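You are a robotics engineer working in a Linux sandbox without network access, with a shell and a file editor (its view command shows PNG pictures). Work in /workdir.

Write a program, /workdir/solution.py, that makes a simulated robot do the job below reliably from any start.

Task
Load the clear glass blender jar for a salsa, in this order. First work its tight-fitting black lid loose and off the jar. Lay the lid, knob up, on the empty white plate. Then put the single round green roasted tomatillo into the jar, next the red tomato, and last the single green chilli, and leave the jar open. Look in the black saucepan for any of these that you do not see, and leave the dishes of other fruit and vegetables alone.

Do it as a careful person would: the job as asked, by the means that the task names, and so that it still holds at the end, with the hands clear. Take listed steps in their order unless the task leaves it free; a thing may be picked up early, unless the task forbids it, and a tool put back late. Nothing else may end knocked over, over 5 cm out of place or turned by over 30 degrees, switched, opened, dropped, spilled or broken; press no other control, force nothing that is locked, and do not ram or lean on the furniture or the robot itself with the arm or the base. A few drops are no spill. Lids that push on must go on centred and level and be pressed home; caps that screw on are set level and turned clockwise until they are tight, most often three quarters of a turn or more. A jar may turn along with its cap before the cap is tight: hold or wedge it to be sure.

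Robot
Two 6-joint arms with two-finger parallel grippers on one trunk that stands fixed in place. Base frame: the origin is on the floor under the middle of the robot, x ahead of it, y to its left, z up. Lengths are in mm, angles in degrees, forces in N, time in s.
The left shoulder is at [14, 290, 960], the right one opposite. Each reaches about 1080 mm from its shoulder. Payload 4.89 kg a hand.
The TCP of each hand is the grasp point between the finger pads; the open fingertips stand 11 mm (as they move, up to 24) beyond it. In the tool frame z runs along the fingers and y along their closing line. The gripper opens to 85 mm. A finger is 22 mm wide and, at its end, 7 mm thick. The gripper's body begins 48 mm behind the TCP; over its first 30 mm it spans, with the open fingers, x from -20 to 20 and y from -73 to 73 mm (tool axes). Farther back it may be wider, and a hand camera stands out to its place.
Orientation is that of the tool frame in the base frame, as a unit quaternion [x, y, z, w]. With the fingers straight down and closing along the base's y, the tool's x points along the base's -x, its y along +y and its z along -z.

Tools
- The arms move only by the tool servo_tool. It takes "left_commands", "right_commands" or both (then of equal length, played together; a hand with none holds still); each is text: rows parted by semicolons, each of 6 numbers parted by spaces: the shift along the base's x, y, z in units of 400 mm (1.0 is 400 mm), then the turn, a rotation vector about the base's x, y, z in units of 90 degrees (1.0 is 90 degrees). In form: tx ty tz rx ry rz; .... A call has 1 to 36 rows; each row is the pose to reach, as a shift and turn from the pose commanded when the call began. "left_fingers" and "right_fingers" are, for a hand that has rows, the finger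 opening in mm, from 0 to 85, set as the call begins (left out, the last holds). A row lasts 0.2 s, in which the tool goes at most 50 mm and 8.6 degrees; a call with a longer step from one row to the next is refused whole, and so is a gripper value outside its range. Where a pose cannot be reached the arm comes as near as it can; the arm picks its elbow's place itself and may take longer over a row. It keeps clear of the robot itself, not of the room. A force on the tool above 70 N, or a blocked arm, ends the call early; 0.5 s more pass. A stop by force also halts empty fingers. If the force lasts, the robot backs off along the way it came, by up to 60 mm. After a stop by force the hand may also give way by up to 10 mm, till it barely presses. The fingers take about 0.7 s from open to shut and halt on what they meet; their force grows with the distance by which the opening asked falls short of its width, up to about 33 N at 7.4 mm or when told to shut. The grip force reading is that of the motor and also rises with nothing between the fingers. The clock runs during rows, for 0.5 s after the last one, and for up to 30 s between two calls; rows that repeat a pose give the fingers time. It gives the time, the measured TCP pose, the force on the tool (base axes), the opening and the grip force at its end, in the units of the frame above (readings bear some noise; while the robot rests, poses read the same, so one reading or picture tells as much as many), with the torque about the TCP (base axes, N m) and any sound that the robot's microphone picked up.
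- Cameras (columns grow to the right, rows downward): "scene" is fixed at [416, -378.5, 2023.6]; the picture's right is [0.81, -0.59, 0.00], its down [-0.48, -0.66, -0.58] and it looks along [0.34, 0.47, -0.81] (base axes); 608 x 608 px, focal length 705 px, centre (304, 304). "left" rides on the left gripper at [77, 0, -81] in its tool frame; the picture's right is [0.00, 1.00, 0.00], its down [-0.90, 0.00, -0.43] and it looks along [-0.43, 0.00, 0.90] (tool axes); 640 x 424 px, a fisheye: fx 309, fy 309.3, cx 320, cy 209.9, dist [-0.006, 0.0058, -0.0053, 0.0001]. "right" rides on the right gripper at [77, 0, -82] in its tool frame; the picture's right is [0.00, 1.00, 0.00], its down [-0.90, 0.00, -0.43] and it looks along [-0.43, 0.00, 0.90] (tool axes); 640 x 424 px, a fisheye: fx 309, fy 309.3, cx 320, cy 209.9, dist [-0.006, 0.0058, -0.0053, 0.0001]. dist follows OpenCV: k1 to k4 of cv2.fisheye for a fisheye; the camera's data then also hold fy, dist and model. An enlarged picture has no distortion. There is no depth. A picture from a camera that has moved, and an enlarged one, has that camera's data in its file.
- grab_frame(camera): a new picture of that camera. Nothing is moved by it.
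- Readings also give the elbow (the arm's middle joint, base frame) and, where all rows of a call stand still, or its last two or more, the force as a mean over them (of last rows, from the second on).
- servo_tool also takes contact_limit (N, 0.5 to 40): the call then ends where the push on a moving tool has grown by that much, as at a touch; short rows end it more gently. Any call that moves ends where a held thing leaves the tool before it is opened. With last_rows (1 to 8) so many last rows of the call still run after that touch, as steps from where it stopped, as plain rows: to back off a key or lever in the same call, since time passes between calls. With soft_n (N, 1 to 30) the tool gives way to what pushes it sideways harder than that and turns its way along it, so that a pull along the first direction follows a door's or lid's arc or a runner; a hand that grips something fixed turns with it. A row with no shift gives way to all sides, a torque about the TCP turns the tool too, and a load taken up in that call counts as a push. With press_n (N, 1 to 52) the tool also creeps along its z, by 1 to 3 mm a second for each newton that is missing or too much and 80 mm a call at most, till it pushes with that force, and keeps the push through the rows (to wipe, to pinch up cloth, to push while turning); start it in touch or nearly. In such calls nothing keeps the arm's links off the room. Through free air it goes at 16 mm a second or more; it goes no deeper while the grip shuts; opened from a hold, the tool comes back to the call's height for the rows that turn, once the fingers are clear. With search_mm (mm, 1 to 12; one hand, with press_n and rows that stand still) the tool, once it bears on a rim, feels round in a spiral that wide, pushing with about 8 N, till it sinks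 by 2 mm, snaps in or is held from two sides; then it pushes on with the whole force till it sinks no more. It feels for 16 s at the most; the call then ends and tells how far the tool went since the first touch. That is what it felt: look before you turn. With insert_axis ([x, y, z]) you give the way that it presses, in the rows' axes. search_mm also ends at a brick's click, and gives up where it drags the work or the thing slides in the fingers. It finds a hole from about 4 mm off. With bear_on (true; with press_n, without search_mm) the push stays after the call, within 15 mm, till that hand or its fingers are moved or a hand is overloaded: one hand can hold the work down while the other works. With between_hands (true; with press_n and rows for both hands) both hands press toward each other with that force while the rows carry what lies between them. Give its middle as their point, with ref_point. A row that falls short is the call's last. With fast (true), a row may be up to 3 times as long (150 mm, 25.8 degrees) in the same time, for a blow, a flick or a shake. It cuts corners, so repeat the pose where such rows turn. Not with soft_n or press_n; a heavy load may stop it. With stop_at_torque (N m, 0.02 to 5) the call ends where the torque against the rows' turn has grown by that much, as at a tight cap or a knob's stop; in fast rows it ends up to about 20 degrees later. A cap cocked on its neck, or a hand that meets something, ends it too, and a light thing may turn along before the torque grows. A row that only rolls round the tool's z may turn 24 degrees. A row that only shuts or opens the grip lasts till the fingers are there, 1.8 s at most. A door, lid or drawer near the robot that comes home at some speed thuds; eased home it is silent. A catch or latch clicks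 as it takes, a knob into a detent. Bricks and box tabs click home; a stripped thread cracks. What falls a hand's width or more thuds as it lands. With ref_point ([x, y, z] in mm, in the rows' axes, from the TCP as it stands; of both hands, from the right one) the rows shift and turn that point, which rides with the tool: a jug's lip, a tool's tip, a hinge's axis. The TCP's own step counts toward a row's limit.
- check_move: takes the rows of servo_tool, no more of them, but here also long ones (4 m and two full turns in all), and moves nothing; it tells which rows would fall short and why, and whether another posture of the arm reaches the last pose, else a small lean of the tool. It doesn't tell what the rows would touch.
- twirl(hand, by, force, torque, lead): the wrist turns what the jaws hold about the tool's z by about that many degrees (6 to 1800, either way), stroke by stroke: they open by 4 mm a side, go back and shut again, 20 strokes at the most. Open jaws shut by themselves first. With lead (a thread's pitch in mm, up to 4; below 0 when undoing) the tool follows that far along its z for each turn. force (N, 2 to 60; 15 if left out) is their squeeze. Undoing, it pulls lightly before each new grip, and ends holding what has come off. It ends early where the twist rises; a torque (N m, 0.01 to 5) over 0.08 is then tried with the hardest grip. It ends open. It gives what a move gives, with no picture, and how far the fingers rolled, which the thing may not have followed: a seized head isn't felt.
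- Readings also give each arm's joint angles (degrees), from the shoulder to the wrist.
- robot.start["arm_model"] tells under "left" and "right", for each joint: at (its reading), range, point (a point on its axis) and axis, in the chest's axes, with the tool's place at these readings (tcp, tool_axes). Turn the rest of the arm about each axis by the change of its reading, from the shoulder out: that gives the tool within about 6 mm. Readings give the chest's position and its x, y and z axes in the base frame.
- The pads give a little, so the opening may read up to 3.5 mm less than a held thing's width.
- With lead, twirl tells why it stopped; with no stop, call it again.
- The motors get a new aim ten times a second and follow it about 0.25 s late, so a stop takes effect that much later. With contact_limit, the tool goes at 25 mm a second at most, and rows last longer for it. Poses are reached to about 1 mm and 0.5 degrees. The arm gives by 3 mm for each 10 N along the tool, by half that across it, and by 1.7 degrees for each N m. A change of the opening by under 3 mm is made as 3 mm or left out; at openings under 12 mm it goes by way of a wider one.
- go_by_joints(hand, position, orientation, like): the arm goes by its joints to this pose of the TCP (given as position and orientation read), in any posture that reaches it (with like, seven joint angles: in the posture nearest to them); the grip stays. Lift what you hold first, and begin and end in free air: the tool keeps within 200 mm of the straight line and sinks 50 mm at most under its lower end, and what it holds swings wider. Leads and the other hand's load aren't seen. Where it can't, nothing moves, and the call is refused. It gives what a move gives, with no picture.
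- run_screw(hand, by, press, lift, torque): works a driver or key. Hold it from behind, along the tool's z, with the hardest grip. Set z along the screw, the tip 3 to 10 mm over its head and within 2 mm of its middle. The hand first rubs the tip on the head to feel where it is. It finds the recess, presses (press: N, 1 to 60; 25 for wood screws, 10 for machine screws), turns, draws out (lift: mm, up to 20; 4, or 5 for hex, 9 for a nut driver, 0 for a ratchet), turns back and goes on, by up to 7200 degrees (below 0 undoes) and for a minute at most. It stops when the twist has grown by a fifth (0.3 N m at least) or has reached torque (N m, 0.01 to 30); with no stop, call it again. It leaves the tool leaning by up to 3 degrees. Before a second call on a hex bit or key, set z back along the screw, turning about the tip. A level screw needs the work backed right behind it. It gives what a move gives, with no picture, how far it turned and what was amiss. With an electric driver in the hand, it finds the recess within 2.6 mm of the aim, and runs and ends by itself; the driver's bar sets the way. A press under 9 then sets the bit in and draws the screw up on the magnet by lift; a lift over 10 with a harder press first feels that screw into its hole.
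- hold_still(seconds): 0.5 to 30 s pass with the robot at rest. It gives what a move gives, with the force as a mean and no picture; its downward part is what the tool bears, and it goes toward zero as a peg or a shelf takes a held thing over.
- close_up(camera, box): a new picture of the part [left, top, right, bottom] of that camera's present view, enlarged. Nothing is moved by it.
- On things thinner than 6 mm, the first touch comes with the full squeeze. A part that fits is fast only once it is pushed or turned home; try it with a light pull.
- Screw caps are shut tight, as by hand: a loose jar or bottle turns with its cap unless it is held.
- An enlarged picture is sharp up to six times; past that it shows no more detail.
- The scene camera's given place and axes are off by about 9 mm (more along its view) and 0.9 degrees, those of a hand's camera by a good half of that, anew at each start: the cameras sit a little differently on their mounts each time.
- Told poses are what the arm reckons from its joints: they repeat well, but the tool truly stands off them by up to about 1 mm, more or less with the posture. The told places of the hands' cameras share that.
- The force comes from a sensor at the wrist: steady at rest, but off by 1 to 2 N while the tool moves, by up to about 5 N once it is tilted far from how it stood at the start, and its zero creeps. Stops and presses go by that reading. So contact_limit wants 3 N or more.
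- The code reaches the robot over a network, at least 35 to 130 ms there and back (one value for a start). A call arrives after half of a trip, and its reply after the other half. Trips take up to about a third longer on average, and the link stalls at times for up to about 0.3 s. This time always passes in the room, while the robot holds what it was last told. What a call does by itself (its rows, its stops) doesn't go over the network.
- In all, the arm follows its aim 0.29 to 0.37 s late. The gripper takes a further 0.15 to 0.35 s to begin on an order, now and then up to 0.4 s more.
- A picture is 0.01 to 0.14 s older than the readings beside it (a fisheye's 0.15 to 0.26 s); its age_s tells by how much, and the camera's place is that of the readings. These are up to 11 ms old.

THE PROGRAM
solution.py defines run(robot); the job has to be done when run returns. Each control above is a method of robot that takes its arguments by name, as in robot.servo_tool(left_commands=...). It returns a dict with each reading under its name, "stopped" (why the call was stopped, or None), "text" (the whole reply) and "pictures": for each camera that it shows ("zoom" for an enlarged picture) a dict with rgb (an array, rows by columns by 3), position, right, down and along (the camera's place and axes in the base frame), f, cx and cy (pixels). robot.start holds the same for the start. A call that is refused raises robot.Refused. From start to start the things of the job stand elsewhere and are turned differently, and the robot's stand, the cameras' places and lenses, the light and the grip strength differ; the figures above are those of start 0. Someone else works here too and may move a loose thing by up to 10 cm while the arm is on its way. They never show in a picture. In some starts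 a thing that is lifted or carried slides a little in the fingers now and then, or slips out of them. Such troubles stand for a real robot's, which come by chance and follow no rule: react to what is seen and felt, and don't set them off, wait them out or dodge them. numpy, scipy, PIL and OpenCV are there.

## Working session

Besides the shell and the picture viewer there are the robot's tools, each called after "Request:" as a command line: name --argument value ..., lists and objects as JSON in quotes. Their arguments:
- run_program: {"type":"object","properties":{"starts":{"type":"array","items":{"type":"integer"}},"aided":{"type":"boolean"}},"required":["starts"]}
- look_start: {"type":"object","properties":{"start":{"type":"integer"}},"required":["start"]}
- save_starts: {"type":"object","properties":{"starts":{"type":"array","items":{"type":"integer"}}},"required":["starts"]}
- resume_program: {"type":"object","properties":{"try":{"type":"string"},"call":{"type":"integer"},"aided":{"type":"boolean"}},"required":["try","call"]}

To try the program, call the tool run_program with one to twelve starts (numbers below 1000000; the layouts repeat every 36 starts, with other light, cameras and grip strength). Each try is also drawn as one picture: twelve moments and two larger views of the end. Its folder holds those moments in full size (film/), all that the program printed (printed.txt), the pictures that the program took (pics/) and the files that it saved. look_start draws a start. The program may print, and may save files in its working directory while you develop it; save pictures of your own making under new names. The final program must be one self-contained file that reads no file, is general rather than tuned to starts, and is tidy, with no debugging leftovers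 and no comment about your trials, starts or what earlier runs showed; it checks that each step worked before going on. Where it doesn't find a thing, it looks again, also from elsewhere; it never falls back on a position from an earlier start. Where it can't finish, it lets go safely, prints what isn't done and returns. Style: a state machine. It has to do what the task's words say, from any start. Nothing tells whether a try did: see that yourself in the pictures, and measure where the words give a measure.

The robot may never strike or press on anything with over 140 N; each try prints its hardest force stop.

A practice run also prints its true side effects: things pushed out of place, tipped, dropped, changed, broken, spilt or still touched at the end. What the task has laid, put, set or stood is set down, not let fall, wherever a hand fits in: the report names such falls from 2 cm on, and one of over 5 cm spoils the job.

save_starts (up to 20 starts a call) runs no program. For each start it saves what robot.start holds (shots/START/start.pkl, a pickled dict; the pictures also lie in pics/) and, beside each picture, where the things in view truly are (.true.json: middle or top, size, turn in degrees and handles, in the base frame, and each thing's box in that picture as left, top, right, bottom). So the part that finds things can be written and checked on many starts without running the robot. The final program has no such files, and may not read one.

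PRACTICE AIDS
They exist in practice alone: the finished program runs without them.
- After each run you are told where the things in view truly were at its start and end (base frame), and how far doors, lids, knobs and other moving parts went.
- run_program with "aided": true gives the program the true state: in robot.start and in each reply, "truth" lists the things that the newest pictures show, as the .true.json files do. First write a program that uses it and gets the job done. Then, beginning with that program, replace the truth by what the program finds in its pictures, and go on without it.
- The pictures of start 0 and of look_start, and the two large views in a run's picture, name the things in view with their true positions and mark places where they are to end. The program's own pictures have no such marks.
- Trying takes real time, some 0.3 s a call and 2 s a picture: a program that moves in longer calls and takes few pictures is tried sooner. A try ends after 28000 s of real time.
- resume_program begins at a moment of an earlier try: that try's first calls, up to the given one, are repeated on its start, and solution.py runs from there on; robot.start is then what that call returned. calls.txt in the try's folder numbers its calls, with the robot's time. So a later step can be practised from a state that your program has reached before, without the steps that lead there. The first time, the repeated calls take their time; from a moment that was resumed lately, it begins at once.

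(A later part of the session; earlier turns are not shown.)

```bash
cd /workdir && cat src/c_world.py src/d_plan.py
```

```text
# ---------------------------------------------------------------- what is known about the room

@dataclass
class Item:
    """An ingredient where it lies."""
    kind: Kind
    middle: np.ndarray
    yaw: float = 0.0

    def core(self):
        half = heading(self.yaw) * (self.kind.length - self.kind.width) / 2
        return self.middle - half, self.middle + half

    def distance(self, points):
        return segment_distance(points, *self.core()) - self.kind.width / 2

    def spheres(self):
        return np.c_[np.linspace(*self.core(), 3), np.full(3, self.kind.width / 2)]


def lid_spheres(knob):
    rings = [knob + radius * heading(np.arange(0.0, 360.0, step)) - 29.0 * UP for radius, step in ((66, 18), (35, 60))]
    return np.c_[np.vstack(rings), np.full(26, 12.0)]


def jar_spheres(jar):
    return jar + np.linspace(20.0, 250.0, 8)[:, None] * UP, np.linspace(55.0, 80.0, 8)


@dataclass
class World:
    jar: np.ndarray = None      # a point of the jar's axis
    handle: float = None        # the bearing of its handle
    knob: np.ndarray = None     # the middle of the lid's knob, None while the lid is held
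    plate: np.ndarray = None
    pan: np.ndarray = None
    corner: np.ndarray = None   # where the counter's front meets the stove, which lies at smaller y
    items: dict = field(default_factory=dict)
    clutter: list = field(default_factory=list)  # upright cylinders: (middle, radius, top)

    @property
    def lid_is_on(self):
        return self.knob is not None and self.knob[2] > RIM_Z

    @property
    def lid_is_laid(self):
        return (self.knob is not None and self.plate is not None and not self.lid_is_on
                and norm(self.knob[:2] - self.plate[:2]) < PLATE_R - LID_R)

    def without(self, kind):
        return replace(self, items={k: item for k, item in self.items.items() if k != kind})

    def with_jar_at(self, jar):
        return replace(self, jar=jar, knob=at_height(jar, KNOB_Z) if self.lid_is_on else self.knob)

    def gap(self, points, *but):
        """The distance from points to the nearest thing, leaving out those named."""
        return np.min([distance() for name, distance in self.distances(points).items() if name not in but], 0)

    def has_room_to_slide(self, shift):
        """Whether the jar would stay on the counter and clear of other things."""
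        around = heading(np.arange(0.0, 360.0, 15.0))
        toward_handle = around if self.handle is None else heading(np.array([self.handle]))
        hull = [radius * around + height * UP for radius, height in ((COLLAR_R, 12.0), (60.0, 90.0), (LID_R, 240.0))]
        hull += [(out + HANDLE_HALF) * toward_handle + (z - COUNTER_Z) * UP for out, z in HANDLE_CORNERS]
        way = np.linspace(self.jar, self.jar + shift, 8)[:, None] + np.vstack(hull)
        room = self.gap(way, "counter", "jar", "handle", "lid", "knob").min(-1)
        stays_on_top = (self.jar + shift)[0] >= min(self.corner[0] + COLLAR_R + 10.0, self.jar[0])
        return stays_on_top and room.min() >= min(15.0, room[0] - 1.0)

    def ground(self, points):
        """The height of what things at these places lie on."""
        height = np.where(points[..., 1] < self.corner[1] - STOVE_RIM, GRATE_Z, COUNTER_Z)
        for middle, radius, floor in ((self.pan, PAN_R, PAN_FLOOR_Z), (self.plate, PLATE_R - 10.0, PLATE_WELL_Z)):
            if middle is not None:
                height = np.where(norm(points[..., :2] - middle[:2]) < radius, floor, height)
        return height

    def distances(self, points):
        """Functions, by the obstacle's name, that give the distance from these points to it."""
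        x, y, z = points[..., 0], points[..., 1], points[..., 2]
        parts = {"counter": lambda: np.maximum(z - COUNTER_Z, COUNTER_X - x),
                 "cupboard": lambda: np.maximum(CUPBOARD_X - x, CUPBOARD_Z - z)}
        if self.corner is not None:
            beside = y - self.corner[1]
            parts["stove"] = lambda: np.maximum(np.minimum(np.maximum(z - STOVE_Z, beside),
                                                           np.maximum(z - GRATE_Z, beside + STOVE_RIM)), COUNTER_X - x)
        if self.jar is not None:
            parts["jar"] = lambda: self.jar_distance(points)
            parts["handle"] = lambda: self.handle_distance(points)
        if self.knob is not None:
            parts["lid"] = lambda: np.maximum(post_distance(points, self.knob, LID_R, self.knob[2] - KNOB_Z + LID_Z),
                                              self.knob[2] - LID_HEIGHT - z)
            parts["knob"] = lambda: np.maximum(post_distance(points, self.knob, KNOB_R, self.knob[2] + 5.0),
                                               self.knob[2] - LID_HEIGHT - z)
        if self.plate is not None:
            parts["plate"] = lambda: post_distance(points, self.plate, PLATE_R, PLATE_Z)
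        if self.pan is not None:
            parts["pan"] = lambda: segment_distance(profile(points, self.pan), (PAN_FLOOR_R, PAN_FLOOR_Z),
                                                    (PAN_R - 2.0, PAN_Z - 2.0)) - 2.5
        if self.clutter:
            parts["clutter"] = lambda: np.min([post_distance(points, *post) for post in self.clutter], 0)
        for kind, item in self.items.items():
            parts[kind.name] = lambda item=item: item.distance(points)
        return parts

    def jar_distance(self, points):
        half = JAR_WALL / 2
        return segment_distance(profile(points, self.jar), (COLLAR_R + 1.0 - half, COUNTER_Z),
                                (RIM_R - half, RIM_Z - half)) - half

    def handle_distance(self, points):
        """While the handle's bearing is unknown, it counts as standing all round the jar."""
        flat, aside = profile(points, self.jar), 0.0
        if self.handle is not None:
            offset = points - self.jar
            flat = np.stack([offset @ heading(self.handle), points[..., 2]], -1)
            aside = offset @ heading(self.handle + 90.0)
        gaps = [segment_distance(flat, a, b) for a, b in zip(HANDLE_CORNERS, HANDLE_CORNERS[1:])]
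        return np.hypot(np.min(gaps, 0), aside) - HANDLE_HALF


ARM_GAP = 12.0      # extra room between the two arms
TOUCH = np.inf      # the allowance for an obstacle that may be touched
PAD_EASE = 12.0     # the pads may come this much nearer to the worktop than to things whose places are measured


@dataclass
class Space:
    """The room that one arm has, with its fingers at one opening and, perhaps, a load."""
    world: World
    hand: str
    opening: float
    other: tuple = None         # the other arm's spheres
    load: np.ndarray = None
    allow: dict = field(default_factory=dict)  # by an obstacle's name, how much nearer it may be approached

    def allowing(self, **allow):
        return replace(self, allow={**self.allow, **allow})

    def clearance(self, joints):
        """The least gap to any obstacle, for each row of joint angles; very low where they are out of range."""
        result = np.full(len(joints), -1e3)
        usable = np.flatnonzero(within_range(joints))
        for first in range(0, len(usable), 400):
            rows = usable[first:first + 400]
            middles, radii = body_spheres(self.hand, joints[rows], self.opening, self.load)
            ease = PAD_EASE * (radii < 4.0)
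            gaps = [distance() + self.allow.get(name, 0.0) + (ease if name in ("counter", "stove") else 0.0)
                    for name, distance in self.world.distances(middles).items() if self.allow.get(name) != TOUCH]
            if self.other is not None:
                others, sizes = self.other
                squares = dot(middles, middles)[..., None] - 2.0 * middles @ others.T + dot(others, others)
                gaps.append((np.sqrt(np.maximum(squares, 0.0)) - sizes).min(-1) - ARM_GAP)
            result[rows] = (np.min(gaps, 0) - radii).min(-1)
        return result

    def along(self, positions, frames, shifts):
        """For each pose, the least clearance while the tool is moved by each of the shifts in turn."""
        least, before = np.full(len(positions), np.inf), None
        for shift in shifts:
            joints = joints_for(self.hand, positions + shift, frames)
            if before is not None:
                least[~(np.abs(joints - before).max(-1) < 60.0)] = -1e3
            alive = least > -5.0
            least[alive] = np.minimum(least[alive], self.clearance(joints[alive]))
            before = joints
        return least


# ---------------------------------------------------------------- choosing poses and ways

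ROUND = np.arange(0.0, 360.0, 5.0)
RELEASE_GAP = 14.0


@dataclass
class Reach:
    """A tool pose, and the way (a shift) from it to the pose from which it is approached."""
    hand: str
    position: np.ndarray
    frame: np.ndarray
    way_out: np.ndarray
    score: float

    @property
    def before(self):
        return self.position + self.way_out


def score_of(reach):
    return -np.inf if reach is None else reach.score


def reach_ease(joints):
    """Up to 0 for postures that are well within the arm's ranges, lower near their ends."""
    slack = np.minimum(joints - JOINT_LOW, JOINT_HIGH - joints)
    return np.nan_to_num((np.minimum(slack - (10, 10, 14, 10, 12, 10), 0.0) * (1, 1, 0.6, 1, 0.5, 0.4)).sum(-1),
                         nan=-1e3)


def best_reach(space, positions, frames, ways_out, merit, least, plenty, now=None):
    """Of many poses, the one with the best sum of merit, clearance (from least to plenty) and ease, or None."""
    joints = joints_for(space.hand, positions, frames)
    merit = merit + reach_ease(joints)
    if now is not None:
        merit = merit - 0.025 * np.nan_to_num(np.abs(joints - now)).max(-1)
    order = np.flatnonzero(within_range(joints))
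    order = order[np.argsort(-merit[order])]
    ways_out = np.broadcast_to(ways_out, positions.shape)
    best = None
    for first in range(0, len(order), 250):
        rows = order[first:first + 250]
        if best is not None and merit[rows[0]] + plenty <= best.score:
            break
        room = space.along(positions[rows], frames[rows], [ways_out[rows] * s for s in (0, 0.2, 0.45, 0.7, 1)])
        score = np.where(room >= least, merit[rows] + np.minimum(room, plenty), -np.inf)
        top = np.argmax(score)
        if np.isfinite(score[top]) and (best is None or score[top] > best.score):
            row = rows[top]
            best = Reach(space.hand, positions[row], frames[row], ways_out[row], score[top])
    return best


def frames_toward(hand, point, pitches, rolls, spread=80, step=10):
    """Tool frames that head roughly from the arm toward a point, with their pitch."""
    ahead = bearing(point - arm_base(hand))
    yaw, pitch, roll = grid(ahead + np.arange(-spread, spread + 1, step), pitches, rolls)
    return tool_frames(yaw, pitch, roll), pitch


def pinch_positions(middle, frames, width, floor, gap):
    """TCP positions that put a thing's middle between the pads, raised till the fingertips clear its floor."""
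    positions = middle - frames[..., 2] * (fingertip(width) - 14.0)
    lowest = positions[:, 2] + (frames[:, 2, :] @ pad_corners(width).T).min(-1)
    return positions + np.maximum(floor + gap - lowest, 0.0)[:, None] * UP


def spread_for(kind):
    """The opening with which an ingredient is approached."""
    return max(kind.width + 23.0, 56.0)


def plan_pick(space, item, now=None):
    """The best way to pinch an ingredient across its waist."""
    kind = item.kind
    space = replace(space, opening=spread_for(kind)).allowing(**{kind.name: 6.0})
    frames, pitch = frames_toward(space.hand, item.middle, np.arange(25, 101, 5), np.arange(-180, 180, 5), 90, 7.5)
    closing = frames[..., 1]
    slope = np.degrees(np.arcsin(np.abs(closing[:, 2])))
    askew = np.degrees(np.arcsin(np.abs(unit(closing * (1, 1, 0)) @ heading(item.yaw)))) * kind.is_long
    keep = (slope < 0.55 * kind.height) & (askew < (42.0 if kind is CHILLI else 22.0))
    frames, pitch, slope, askew = frames[keep], pitch[keep], slope[keep], askew[keep]
    positions = pinch_positions(item.middle, frames, kind.width, item.middle[2] - kind.height / 2, 3.0)
    merit = -0.04 * slope ** 2 - 0.015 * askew ** 2 - 0.08 * np.abs(pitch - 85.0)
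    options = []
    for way_out, bonus in ((-90.0 * frames[..., 2], 0.0), (75.0 * UP, -3.0)):
        hidden = is_hidden(space.world, positions + way_out + frames @ CAMERA_PLACE, item.middle)
        options.append(best_reach(space, positions, frames, way_out, merit + bonus - 8.0 * hidden, 3.0, 14.0, now))
    return max(options, key=score_of)


def is_hidden(world, cameras, point):
    """Whether the pan's wall stands between each camera and the point."""
    if world.pan is None:
        return np.zeros(len(cameras), bool)
    sight = point + np.linspace(0.12, 0.8, 18)[:, None, None] * (cameras - point)
    return world.distances(sight)["pan"]().min(0) < 14.0


def plan_drop(space, kind, held, now=None):
    """The best pose, as deep as the hand fits, from which an ingredient (at `held` in the tool frame) is let go."""
    jar = space.world.jar
    frames, _ = frames_toward(space.hand, jar, np.arange(15, 91, 7.5), np.arange(-180, 180, 15), 60, 15)
    frames = frames[np.abs(frames[:, 2, 1]) < 0.3]
    room = RIM_R - JAR_WALL - kind.length / 2 - 8.0
    index, height, short = grid(np.arange(len(frames)), RIM_Z + np.array([-70, -55, -40, -25, -10, 5, 20, 35]),
                                np.array([0.0, 0.5, 1.0]) * min(room, 30.0))
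    frames = frames[index.astype(int)]
    toward_arm = unit((arm_base(space.hand) - jar) * (1, 1, 0))
    middles = at_height(jar, 0.0) + height[:, None] * UP + short[:, None] * toward_arm
    ways_out = np.maximum(RIM_Z + kind.height / 2 + 35.0 - height, 25.0)[:, None] * UP
    merit = -0.09 * (height - RIM_Z) - 0.15 * short
    space = replace(space, opening=kind.width + RELEASE_GAP)
    return best_reach(space, middles - frames @ held, frames, ways_out, merit, 7.0, 14.0, now)


def plan_look(space, aim, cameras, merit, now=None):
    """The best pose that has the hand's camera at one of these places and the aim in the clear part of its picture."""
    frames, _ = frames_toward(space.hand, aim, np.arange(10, 101, 6), [0, 180], 90, 15)
    index, place = (a.astype(int) for a in grid(np.arange(len(frames)), np.arange(len(cameras))))
    frames, cameras = frames[index], cameras[place]
    right, down, along = CAMERA_AXES @ np.einsum("ni,nij->jn", unit(aim - cameras), frames)
    keep = (along > 0.0) & (np.abs(right) < 0.17) & (-0.4 < down) & (down < 0.33)
    positions = cameras - frames @ CAMERA_PLACE
    return best_reach(space, positions[keep], frames[keep], np.zeros(3), merit[place][keep], 16.0, 30.0, now)


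def plan_peek(space, now=None):
    """A pose from which the camera looks down through the jar's mouth."""
    jar = space.world.jar
    height, short = grid([110, 140, 170, 200], [0, 20, 40, 60])
    cameras = (at_height(jar, RIM_Z) + height[:, None] * UP
               + short[:, None] * unit((arm_base(space.hand) - jar) * (1, 1, 0)))
    return plan_look(space, at_height(jar, COLLAR_Z), cameras, -0.15 * short - 0.03 * height, now)


def plan_search(space, aim, now=None):
    """A pose from which the camera looks at a spot on the worktop as steeply as it can, past the jar."""
    height, angle, aside = grid([300, 400], ROUND[::6], [0, 120, 240, 360])
    cameras = aim + height[:, None] * UP + aside[:, None] * heading(angle)
    sight = aim + np.linspace(0.1, 0.9, 12)[:, None, None] * (cameras - aim)
    clear = post_distance(sight, space.world.jar, RIM_R, KNOB_Z).min(0) > 0.0
    return plan_look(space, aim, cameras[clear], -0.05 * aside[clear], now)


def plan_put(space, spots, merit, held, frame, now=None):
    """The best pose that brings the point `held` of the tool to one of the spots, tilted as in the given frame."""
    spot, turn = grid(np.arange(len(spots)), ROUND[::2])
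    spot, frames = spot.astype(int), yawed(turn) @ frame
    return best_reach(space, spots[spot] - frames @ held, frames, 60.0 * UP, merit[spot], 2.0, 14.0, now)


@dataclass
class Grips:
    """A few ways to grip something that stands round an upright axis, each at all the bearings in ROUND."""
    positions: np.ndarray
    frames: np.ndarray
    ways_out: np.ndarray
    merit: np.ndarray

    @classmethod
    def about(cls, axis, positions, frames, ways_out, merit):
        turns = yawed(ROUND)
        return cls(axis + np.einsum("aij,kj->kai", turns, positions - axis), turns @ frames[:, None],
                   np.einsum("aij,kj->kai", turns, ways_out), merit[:, None] + 0.0 * ROUND)

    def rate(self, space, shifts=(0.0,)):
        """Clearance and ease of each grip and of its way in, the least over the given shifts."""
        positions, frames, ways = (a.reshape(-1, *a.shape[2:]) for a in (self.positions, self.frames, self.ways_out))
        room = np.min([space.along(positions + shift, frames, [ways * s for s in (0, 0.3, 0.65, 1)])
                       for shift in shifts], 0)
        ease = np.min([reach_ease(joints_for(space.hand, positions + shift + ways * s, frames))
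                       for shift in shifts for s in (0, 1)], 0)
        return room.reshape(self.merit.shape), ease.reshape(self.merit.shape)

    def scores(self, room, ease):
        return np.where(room >= 5.0, self.merit + np.minimum(room, 14.0) + ease, -np.inf)

    def best(self, hand, scores, now=None):
        if now is not None:
            scores = scores - 0.025 * np.nan_to_num(np.abs(joints_for(hand, self.positions, self.frames) - now)).max(-1)
        top = np.unravel_index(np.argmax(scores), scores.shape)
        if not np.isfinite(scores[top]):
            return None
        return Reach(hand, self.positions[top], self.frames[top], self.ways_out[top], scores[top])


def knob_grips(knob):
    pitch, roll = grid([30, 40, 50, 60, 70, 80, 90], [0, 180])
    frames = tool_frames(0.0, pitch, roll)
    positions = pinch_positions(knob, frames, 2 * KNOB_R, knob[2] - KNOB_Z + LID_Z, 5.0)
    return Grips.about(knob, positions, frames, -85.0 * frames[..., 2], -0.2 * (90.0 - pitch))


def handle_grips(jar):
    """Grips on the handle's upright bar; the second index is the handle's bearing."""
    askew, pitch, roll = grid([-12, 0, 12], [8, 18, 30, 42], [0, 180])
    frames = tool_frames(180.0 + askew, pitch, roll)
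    bar = at_height(jar + HANDLE_R * heading(0.0), HANDLE_Z)
    merit = -0.3 * np.abs(askew) - 0.1 * np.abs(pitch - 18.0)
    return Grips.about(jar, bar - 6.0 * frames[..., 2], frames, -90.0 * frames[..., 2], merit)


def rim_grips(jar):
    """Grips with one finger inside the jar's wall and one outside it, as deep as the fingers' links allow."""
    yaw, pitch, roll = grid([-90, 90], [35, 43, 52, 62, 75, 90], [0, 180])
    frames = Rotation.from_euler("y", WALL_LEAN, degrees=True).as_matrix() @ tool_frames(yaw, pitch, roll)
    sin, cos = np.sin(np.radians(pitch))[:, None], np.cos(np.radians(pitch))[:, None]
    wall = at_height(jar + (RIM_R - 3.0) * heading(0.0), RIM_Z)
    positions = (wall + np.maximum(10.0 + 12.0 * cos - 23.0 * sin, -2.0) * UP
                 - np.maximum(24.0 * cos - 11.0 * sin - 3.0, 0.0) * heading(yaw))
    return Grips.about(jar, positions, frames, 24.0 * sin * UP - 32.0 * frames[..., 2], -0.3 * (90.0 - pitch))


def plan_stroke(space, grips, wanted, now=None):
    """A grip from which the jar can be turned as far as may be toward the wanted angle, and how far that is."""
    sense, step = int(np.sign(wanted)), ROUND[1]
    at_start = grips.scores(*grips.rate(space))
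    on_the_way = grips.scores(*grips.rate(space.allowing(handle=TOUCH)))
    joints = joints_for(space.hand, grips.positions, grips.frames)
    on_the_way[~(np.abs(joints - np.roll(joints, sense, 1)).max(-1) < 25.0)] = -np.inf
    best, worst = (None, 0.0), at_start
    for count in range(1, int(np.ceil(abs(wanted) / step)) + 1):
        worst = np.minimum(worst, np.roll(on_the_way, -sense * count, 1))
        angle = min(count * step, abs(wanted))
        reach = grips.best(space.hand, worst + 0.35 * angle + 6.0 * (angle == abs(wanted)), now)
        if score_of(reach) > score_of(best[0]):
            best = reach, sense * angle
    return best


def find_way(start, goal, rules, least_x=None):
    """Joint angles to pass from start to goal, or None.

    Each rule is (space, margin, slope): the way keeps the margin clear in that space, except near an end that has
    less, from where the clearance must grow by the slope.
    """
    hand, ends = rules[0][0].hand, np.array([start, goal])
    end_places = arm_shape(hand, ends)[0]
    ends = np.clip(ends, JOINT_LOW, JOINT_HIGH)
    end_rooms = [space.clearance(ends) for space, _, _ in rules]

    def is_free(joints):
        positions = arm_shape(hand, joints)[0]
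        free = np.ones(len(joints), bool) if least_x is None else positions[:, 0] >= least_x
        for (space, margin, slope), room in zip(rules, end_rooms):
            eased = room - 1.5 + slope * norm(positions[free, None] - end_places)
            free[free] = space.clearance(joints[free]) >= np.minimum(margin, eased.min(-1))
        return free

    def edge_is_free(a, b):
        count = int(np.abs(b - a) @ (1, 1, 0.7, 0.4, 0.35, 0.15) / 1.3) + 3
        joints = a + np.linspace(0, 1, count)[:, None] * (b - a)
        return is_free(joints[2::5]).all() and is_free(joints).all()

    if edge_is_free(*ends):
        return [start, goal]
    rise, back, aside = grid([0, 60, 130, 220, 320], [0, 80, 180, 300], [-100, 0, 100])
    nodes = []
    for share in (0.0, 0.5, 1.0):
        place, frame, _ = arm_shape(hand, ends[0] + share * (ends[1] - ends[0]))
        ahead = bearing(place - arm_base(hand))
        shifts = rise[:, None] * UP - back[:, None] * heading(ahead) + aside[:, None] * heading(ahead + 90.0)
        nodes.append(joints_for(hand, place + shifts, frame))
    nodes = np.vstack(nodes)
    nodes = nodes[within_range(nodes)]
    nodes = np.vstack([ends, nodes[is_free(nodes)]])
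    positions = arm_shape(hand, nodes)[0]
    cost = norm(positions[:, None] - positions) + 1.5 * np.abs(nodes[:, None] - nodes).max(-1) + 40.0
    queue, came_from, tested = [(cost[0, 1], 0.0, 0, 0)], {}, 0
    while queue and tested < 1500:
        _, so_far, node, parent = heapq.heappop(queue)
        if node in came_from:
            continue
        tested += 1
        if node != parent and not edge_is_free(nodes[parent], nodes[node]):
            continue
        came_from[node] = parent
        if node == 1:
            way = [1]
            while way[-1] != 0:
                way.append(came_from[way[-1]])
            return [start] + [nodes[i] for i in way[-2:0:-1]] + [goal]
        for other in range(len(nodes)):
            if other not in came_from:
                length = so_far + cost[node, other]
                heapq.heappush(queue, (length + 1.4 * cost[other, 1] * (other != 1), length, other, node))
    return None
```

```bash
cd /workdir && cat src/f_drive.py
```

```text
# ---------------------------------------------------------------- moving the robot

class Trouble(Exception):
    """A step did not work."""


class Driver:
    """The robot's controls, in absolute poses, and its newest readings."""
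    MAX_ROWS = 36

    def __init__(self, robot):
        self.robot = robot
        self.readings = dict(robot.start)
        self.asked = {hand: OPEN for hand in HANDS}

    def pose(self, hand):
        frame = Rotation.from_quat(self.readings[hand + "_orientation"]).as_matrix()
        return np.array(self.readings[hand + "_position"], float), frame

    def joints(self, hand):
        return np.array(self.readings[hand + "_joint angles"], float)[[0, 1, 3, 4, 5, 6]]

    def opening(self, hand):
        return self.readings[hand + "_opening"]

    def grip_force(self, hand):
        return self.readings[hand + "_grip_force"]

    def picture(self, hand):
        return self.robot.grab_frame(camera=hand)["pictures"][hand]

    def weigh(self, hand):
        """The downward force on the hand at rest."""
        self.readings.update(self.robot.hold_still(seconds=0.5))
        return -self.readings.get(hand + "_mean force", self.readings[hand + "_wrist_force"])[2]

    def servo(self, hand, rows, fingers=None, **options):
        """One call of servo_tool. Tells whether it was stopped."""
        options[hand + "_commands"] = ";".join(" ".join(f"{v:.5f}" for v in row) for row in rows)
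        if fingers is not None:
            options[hand + "_fingers"] = self.asked[hand] = float(np.clip(fingers, 0.0, OPEN))
        try:
            self.readings.update(self.robot.servo_tool(**options))
        except self.robot.Refused as refusal:
            raise Trouble(f"a move was refused: {refusal}") from refusal
        return bool(self.readings["stopped"])

    def fingers(self, hand, opening):
        for _ in range(2):
            if not self.servo(hand, np.zeros((1, 6)), opening):
                break

    def follow(self, hand, positions, frames, step=42.0, turn=7.0, fingers=None, **options):
        """Go along closely spaced poses, at most `step` and `turn` a row. Tells whether the end was reached."""
        joints = np.nan_to_num(joints_for(hand, positions, frames))
        rows = np.max([norm(np.diff(positions, axis=0)) / step, turn_between(frames[1:], frames[:-1]) / turn,
                       np.abs(wrap(np.diff(joints, axis=0))).max(-1).clip(0.0, 4.0) / 9.0], 0)
        progress = np.r_[0.0, np.cumsum(rows)]
        marks = np.r_[np.arange(progress[-1] - 0.45, 0.0, -1.0)[::-1], progress[-1], progress[-1]]
        picks = list(np.searchsorted(progress, marks).clip(0, len(progress) - 1))
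        while picks:
            position, frame = self.pose(hand)
            turned = np.maximum.accumulate(turn_between(frames[picks], frame))
            count = int(np.clip((turned < 160.0).sum(), 1, self.MAX_ROWS - 2))
            part, picks = picks[:count], picks[count:]
            part += part[-1:] * (2 if picks else 0)
            turns = Rotation.from_matrix(frames[part] @ frame.T).as_rotvec(degrees=True)
            stopped = self.servo(hand, np.c_[(positions[part] - position) / 400.0, turns / 90.0], fingers, **options)
            fingers = None
            position, frame = self.pose(hand)
            if stopped or norm(position - positions[part[-1]]) > 7.0 or turn_between(frame, frames[part[-1]]) > 3.0:
                return False
        return True

    def line(self, hand, position, frame=None, **options):
        start, start_frame = self.pose(hand)
        turn = Rotation.from_matrix((start_frame if frame is None else frame) @ start_frame.T).as_rotvec()
        share = np.linspace(0.0, 1.0, 200)[:, None]
        return self.follow(hand, start + share * (position - start),
                           Rotation.from_rotvec(share * turn).as_matrix() @ start_frame, **options)

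    def arc(self, hand, axis, angle, **options):
        start, frame = self.pose(hand)
        turns = yawed(np.linspace(0.0, angle, 400))
        return self.follow(hand, axis + turns @ (start - axis), turns @ frame, **options)

    def travel(self, hand, way, **options):
        """Go through joint angles."""
        joints = np.vstack([np.linspace(a, b, 400) for a, b in zip(way, way[1:])])
        positions, frames, _ = arm_shape(hand, joints)
        return self.follow(hand, positions, frames, **options)
```

```bash
cd /workdir && sed -n 1,400p src/g_job.py
```

```text
# ---------------------------------------------------------------- the job

class State(Enum):
    CALIBRATE = "calibrate the cameras"
    SURVEY = "look round"
    CHOOSE = "choose the next step"
    SLIDE_JAR = "slide the jar"
    TURN_JAR = "turn the jar's handle to the right hand"
    PULL_LID = "pull the lid off"
    TAKE_LID = "take the loose lid"
    LAY_LID = "lay the lid on the plate"
    PICK = "pick an ingredient up"
    DELIVER = "put it into the jar"
    PEEK = "look into the jar"
    SET_DOWN = "set it down within reach"
    TURN_BACK = "turn the jar back"
    CHECK = "check the result"
    RECOVER = "recover"
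    GIVE_UP = "give up"
    DONE = "done"


@dataclass
class Held:
    """What a hand carries; its middle and spheres are in the tool frame."""
    hand: str
    kind: Kind  # None for the lid
    middle: np.ndarray
    spheres: np.ndarray
    frame: np.ndarray  # the tool's frame when it was picked up
    width: float


# Poses as (position, yaw, pitch).
REST = {"left": ((500, 470, 1340), -35, 58), "right": ((500, -450, 1340), 45, 58)}
LOOKOUTS = ({"left": ((760, 520, 1330), -35, 68), "right": ((700, -330, 1330), 35, 66)},
            {"left": ((605, 330, 1370), -5, 66), "right": ((670, -190, 1370), 10, 68)})
PLATE_LOOKOUT = ((620, -20, 1370), 60, 72)
WAY_MARGIN = 32.0
GOOD_SCORE = -4.0
WALL_OPENING = 36.0
MOST_TROUBLES = 12
MOST_STEPS = 110


class Job:
    def __init__(self, robot):
        self.driver = Driver(robot)
        self.cameras = {}
        self.world = World()
        self.held = None
        self.loaded = []            # the ingredients that are in the jar
        self.released = None        # the ingredient that was let go in the jar's mouth, till it is seen again
        self.lid_has_slipped = False
        self.turned = 0.0           # how far the robot has turned the jar
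        self.home = None            # where the jar belongs, while the robot has slid it aside
        self.blocked = None         # an ingredient that the jar stands in the way of
        self.way_is_checked = False
        self.way_out = {hand: None for hand in HANDS}  # where a hand that is among things backs out to
        self.troubles = Counter()

    # ------------------------------------------------------------ the state machine

    def run(self):
        steps = {State.CALIBRATE: self.calibrate, State.SURVEY: self.survey, State.CHOOSE: self.choose,
                 State.SLIDE_JAR: self.slide_jar, State.TURN_JAR: self.turn_jar, State.PULL_LID: self.pull_lid,
                 State.TAKE_LID: self.take_lid, State.LAY_LID: self.lay_lid, State.TURN_BACK: self.turn_back,
                 State.PICK: self.pick, State.DELIVER: self.deliver, State.PEEK: self.peek,
                 State.SET_DOWN: self.set_down, State.CHECK: self.check, State.RECOVER: self.recover,
                 State.GIVE_UP: self.give_up}
        state, count = State.CALIBRATE, 0
        while state is not State.DONE:
            count += 1
            if count > MOST_STEPS or sum(self.troubles.values()) > MOST_TROUBLES:
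                state = State.GIVE_UP
            try:
                state = steps[state]()
            except Trouble as trouble:
                print(f"Could not {state.value}: {trouble}.")
                self.troubles[state] += 1
                state = State.RECOVER
        print("Not done: " + "; ".join(self.undone()) + "." if self.undone() else "The jar is loaded and open.")

    def undone(self):
        lid = [] if self.world.lid_is_laid else ["the lid is not on the plate"]
        is_astray = abs(self.turned) > 25.0 or (self.home is not None and norm(self.world.jar - self.home) > 40.0)
        jar = ["the jar does not stand as it stood"] if is_astray else []
        return lid + [f"the {kind.name} is not in the jar" for kind in self.remaining()] + jar

    def remaining(self):
        return [kind for kind in RECIPE if kind not in self.loaded]

    def choose(self):
        world = self.world
        if self.held is not None:
            if self.held.kind is None:
                return State.LAY_LID
            return State.SET_DOWN if world.lid_is_on else State.DELIVER
        if not world.lid_is_on and (self.lid_has_slipped or not world.lid_is_laid):
            return State.TAKE_LID
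        self.review_way()
        if (self.blocked is None) != (self.home is None) and self.troubles[State.SLIDE_JAR] < 4:
            return State.SLIDE_JAR
        if self.blocked is not None and self.home is not None:
            return State.PICK
        if world.lid_is_on:
            return State.TURN_JAR if self.turn_needed() else State.PULL_LID
        if abs(self.turned) > 10.0 and self.troubles[State.TURN_BACK] < (2 if self.remaining() else 4):
            return State.TURN_BACK
        return State.PICK if self.remaining() else State.CHECK

    def review_way(self):
        """Note whether the jar is in the way: of any ingredient while it is shut, and later of the next one."""
        world = self.world
        if self.blocked not in world.items:
            self.blocked = None
        if self.home is not None and norm(world.jar - self.home) < 20.0:
            self.home = None
        if self.home is None and not self.way_is_checked:
            kinds = [kind for kind in self.remaining()[:None if world.lid_is_on else 1] if kind in world.items]
            self.blocked = next((kind for kind in kinds if self.pick_score(kind, world.jar) < GOOD_SCORE), None)
        self.way_is_checked = True

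    # ------------------------------------------------------------ looking

    def bodies(self):
        return {hand: body_spheres(hand, self.driver.joints(hand), self.driver.opening(hand), self.load(hand))
                for hand in HANDS}

    def view(self, hand, camera):
        view = View(self.driver.picture(hand), camera)
        for middles, radii in self.bodies().values():
            view.hide(middles, radii + 4.0)
        return view

    def look(self, *hands):
        return [self.view(hand, self.cameras[hand]) for hand in hands]

    def calibrate(self):
        """Find how each camera sits on its hand; then the counter, and the colour that each camera gives it."""
        pictures = {hand: [] for hand in HANDS}
        for lookout in LOOKOUTS[::-1]:
            for hand in HANDS:
                self.go_to(hand, *lookout[hand])
                pictures[hand].append(self.driver.picture(hand))
        cameras = {hand: self.measure_camera(hand, pictures[hand]) for hand in HANDS}
        views = {hand: [View(picture, cameras[hand]) for picture in pictures[hand]] for hand in HANDS}
        self.world.corner = find_corner(views["left"] + views["right"])
        if self.world.corner is None:
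            raise Trouble("the counter is not in sight")
        self.cameras = {hand: replace(cameras[hand], cast=find_cast(views[hand], self.world.corner)) for hand in HANDS}
        return State.SURVEY

    def measure_camera(self, hand, pictures):
        """Its place shows in how it sees the open fingers, and its aim when it is rolled about its line of sight."""
        def placed(camera):
            mount_error = find_mount_error([View(picture, camera) for picture in pictures])
            if mount_error is None:
                raise Trouble("the fingers are not in sight")
            return replace(camera, mount_error=mount_error)

        camera = placed(Camera())
        first, (position, frame) = self.view(hand, camera), self.driver.pose(hand)
        roll = Rotation.from_rotvec(90.0 * SIDE[hand] * first.axes[2], degrees=True).as_matrix()
        self.go(hand, first.place + roll @ (position - first.place), roll @ frame)
        aim_error = find_aim_error([first, self.view(hand, camera)])
        return camera if aim_error is None else placed(Camera(aim_error=aim_error))

    def free_hands(self):
        return [hand for hand in HANDS if self.load(hand) is None]

    def survey(self):
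        """Find everything, from further places as long as something is missing."""
        world, views = self.world, []
        for lookout in LOOKOUTS:
            for hand in self.free_hands():
                self.go_to(hand, *lookout[hand])
            views += self.look(*self.free_hands())
        missing = self.take_stock(views)
        for aim in self.hiding_places():
            if missing:
                views += self.look_from(lambda space, now: plan_search(space, aim, now))
                missing = self.take_stock(views)
        if self.released is not None and missing == [self.released.name]:
            self.loaded.append(self.released)
        elif missing:
            raise Trouble("did not find the " + ", the ".join(missing))
        self.released = None
        return State.CHOOSE

    def hiding_places(self):
        """The inside of the saucepan and the counter round the jar."""
        world = self.world
        if world.jar is None:
            return []
        return ([] if world.pan is None else [world.pan]) + list(world.jar + 110.0 * heading(np.array([50.0, -50.0])))

    def look_from(self, plan):
        """Look with the free hand that can best take the planned pose; gives the view in a list, if there is one."""
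        reaches = (plan(Space(self.world, hand, OPEN), self.driver.joints(hand)) for hand in self.free_hands())
        reaches = [reach for reach in reaches if reach is not None]
        if not reaches:
            return []
        hand = max(reaches, key=lambda reach: reach.score).hand
        self.rest(OTHER[hand])
        reach = plan(self.space(hand, OPEN), self.driver.joints(hand))
        if reach is None:
            return []
        self.go(hand, reach.position, reach.frame, OPEN)
        return self.look(hand)

    def take_stock(self, views):
        """Bring the world up to date from views of the whole place; gives the names of what is missing."""
        world = self.world
        found = {}
        for name, find in (("pan", find_pan), ("plate", find_plate), ("knob", find_knob), ("jar", find_jar)):
            if name == "jar" and world.lid_is_on:
                found[name] = at_height(world.knob, COUNTER_Z)
            elif name != "knob" or self.held is None or self.held.kind is not None:
                found[name] = find_again(find, views, world, getattr(world, name))
            if found.get(name) is not None:
                setattr(world, name, found[name])
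        missing = [name for name, place in found.items() if place is None]
        if "jar" in missing:
            return missing
        world.handle = find_handle(views, world)
        if world.handle is None and world.lid_is_on:
            missing.append("handle")
        world.items = {}
        self.map_clutter(views)
        for kind in self.remaining()[::-1]:
            if self.held is None or self.held.kind != kind:
                item = find_item(kind, views, world)
                if item is None:
                    missing.append(kind.name)
                else:
                    world.items[kind] = item
        self.map_clutter(views)
        return missing

    def map_clutter(self, views):
        """Clutter is whatever is not known, and it takes the views of both hands to tell where it stands."""
        if self.held is None:
            self.world.clutter = find_clutter(views, self.world)

    def measure_knob(self, hand):
        """Measure the knob from near by; gives how far it is from where it was thought to be."""
        world = self.world
        knob = find_knob(self.look(hand), world, world.knob)
        if knob is None:
            raise Trouble("the knob is not in sight")
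        shift, world.knob = knob - world.knob, knob
        if world.lid_is_on:
            world.jar = at_height(knob, COUNTER_Z)
        return shift

    def measure_jar(self, hand):
        world = self.world
        if world.lid_is_on:
            return self.measure_knob(hand)
        jar = find_jar(self.look(*HANDS), world, world.jar)
        if jar is None:
            raise Trouble("the jar is not in sight")
        shift, world.jar = jar - world.jar, jar
        return shift

    def measure_handle(self, _):
        world, views = self.world, self.look(*HANDS)
        before = world.jar + HANDLE_R * heading(world.handle)
        jar = find_jar(views, world, world.jar)
        if jar is None:
            raise Trouble("the jar is not in sight")
        if norm(jar - world.jar) > 12.0:
            world.jar, world.knob = jar, at_height(jar, KNOB_Z)
        handle = find_handle(views, world)
        if handle is None:
            raise Trouble("the handle is not in sight")
        world.handle = handle
        return world.jar + HANDLE_R * heading(world.handle) - before

    def measure_item(self, hand, kind):
        """Gives None if the plan no longer holds although the ingredient may be in its place."""
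        world, before = self.world, self.world.items[kind]
        views, has_changed = self.look(hand), False
        if norm(before.middle[:2] - world.pan[:2]) < PAN_R:
            pan = find_pan(views, world, world.pan)
            if pan is not None and norm(pan - world.pan) > 14.0:
                has_changed, world.pan = True, pan
        item = find_item(kind, views, world, before.middle)
        if item is None:
            raise Trouble(f"the {kind.name} is not in sight")
        turn = wrap(2.0 * (item.yaw - before.yaw)) / 2.0
        has_changed |= kind.is_long and abs(turn) > 18.0
        world.items[kind] = replace(item, yaw=before.yaw + turn / 2.0) if abs(turn) < 30.0 else item
        return None if has_changed else item.middle - before.middle

    # ------------------------------------------------------------ moving

    def load(self, hand):
        return self.held.spheres if self.held is not None and self.held.hand == hand else None

    def space(self, hand, opening=None, world=None):
        opening = self.driver.opening(hand) if opening is None else opening
        return Space(world or self.world, hand, opening, self.bodies()[OTHER[hand]], self.load(hand))

    def go(self, hand, position, frame, fingers=None):
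        """Go to a pose in free air by a way that is clear of everything."""
        self.back_out(hand)
        goal = joints_for(hand, position, frame)
        if not np.isfinite(goal).all():
            raise Trouble(f"the {hand} arm is too short")
        for _ in range(3):
            if np.abs(goal - self.driver.joints(hand)).max() < 0.3:
                if fingers is not None and abs(fingers - self.driver.asked[hand]) > 1.0:
                    self.driver.fingers(hand, fingers)
                return
            way = self.way_to(hand, goal, max(self.driver.opening(hand), fingers or 0.0))
            arrived = self.driver.travel(hand, way, fingers=fingers)
            self.check_hold(hand)
            if arrived:
                return
        raise Trouble(f"the {hand} hand did not arrive")

    def way_to(self, hand, goal, opening):
        """A way that, if it can, also keeps off wherever the jar might have been moved to. Loads stay over the top."""
        start, space, least_x = self.driver.joints(hand), self.space(hand, opening), None
        if self.load(hand) is not None:
            least_x = min(self.world.corner[0] + 60.0, arm_shape(hand, np.array([start, goal]))[0][:, 0].min() - 25.0)
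        choices = [[(space, WAY_MARGIN, 0.12)], [(space, WAY_MARGIN / 2, 0.12)]]
        if self.world.jar is not None:
            zone = World(clutter=[(self.world.jar, RIM_R + MOVED, RIM_Z)])
            choices.insert(0, choices[0] + [(replace(space, world=zone, other=None), 0.0, 0.4)])
        for rules in choices:
            way = find_way(start, goal, rules, least_x)
            if way is not None:
                return way
        raise Trouble(f"there is no clear way for the {hand} hand")

    def go_to(self, hand, position, yaw, pitch):
        fingers = OPEN if self.load(hand) is None else None
        self.go(hand, np.array(position, float), tool_frames(yaw, pitch, 0.0), fingers)

    def rest(self, hand):
        self.go_to(hand, *REST[hand])

    def back_out(self, hand):
        """Leave the narrow place that the hand is in by the way it came."""
        goal, self.way_out[hand] = self.way_out[hand], None
        if goal is not None:
            for _ in range(2):
                if self.driver.line(hand, goal, step=30.0):
                    break
            self.check_hold(hand)

    def check_hold(self, hand):
        if self.load(hand) is None:
            return
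        opening, force = self.driver.opening(hand), self.driver.grip_force(hand)
        if force < 1.5 or opening < self.held.width - 12.0:
            self.lid_has_slipped |= self.held.kind is None
            self.held = None
            raise Trouble("the load has left the fingers")

    def come_near(self, hand, plan, measure, opening=None):
        """Go to the start of a reach and measure its aim from there, anew till the aim is where it was expected."""
        for tolerance in (7.0, 7.0, 12.0, 12.0, 15.0):
            reach = plan()
            if reach is None:
                raise Trouble(f"the {hand} hand cannot reach it")
            self.go(hand, reach.before, reach.frame, opening)
            shift = measure(hand)
            if shift is not None and norm(shift) < tolerance:
                return replace(reach, position=reach.position + shift)
        raise Trouble("its place is not steady")

    def enter(self, reach):
        """Go the last, straight way slowly, and no further than to a touch."""
        hand = reach.hand
        self.way_out[hand] = reach.before
        if norm(self.driver.pose(hand)[0] - reach.before) > 2.0:
            self.driver.line(hand, reach.position + 0.85 * reach.way_out, reach.frame)
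        for _ in range(2):
            self.driver.line(hand, reach.position, reach.frame, contact_limit=6.0)
            self.check_hold(hand)
            if norm(self.driver.pose(hand)[0] - reach.position) < 4.0:
                return
        raise Trouble(f"the {hand} hand met something")

    def lower(self, reach):
        """Lower the load till it is borne, near the height of the reach, and let go of it."""
        hand = reach.hand
        self.driver.line(hand, reach.position + 18.0 * UP, reach.frame, step=25.0)
        self.check_hold(hand)
        for _ in range(2):
            self.driver.line(hand, reach.position - 6.0 * UP, step=3.0, contact_limit=3.5)
            if self.driver.pose(hand)[0][2] < reach.position[2] + 7.0:
                break
        held, self.held = self.held, None
        position, frame = self.driver.pose(hand)
        self.driver.fingers(hand, held.width + (30.0 if held.kind is None else RELEASE_GAP))
```

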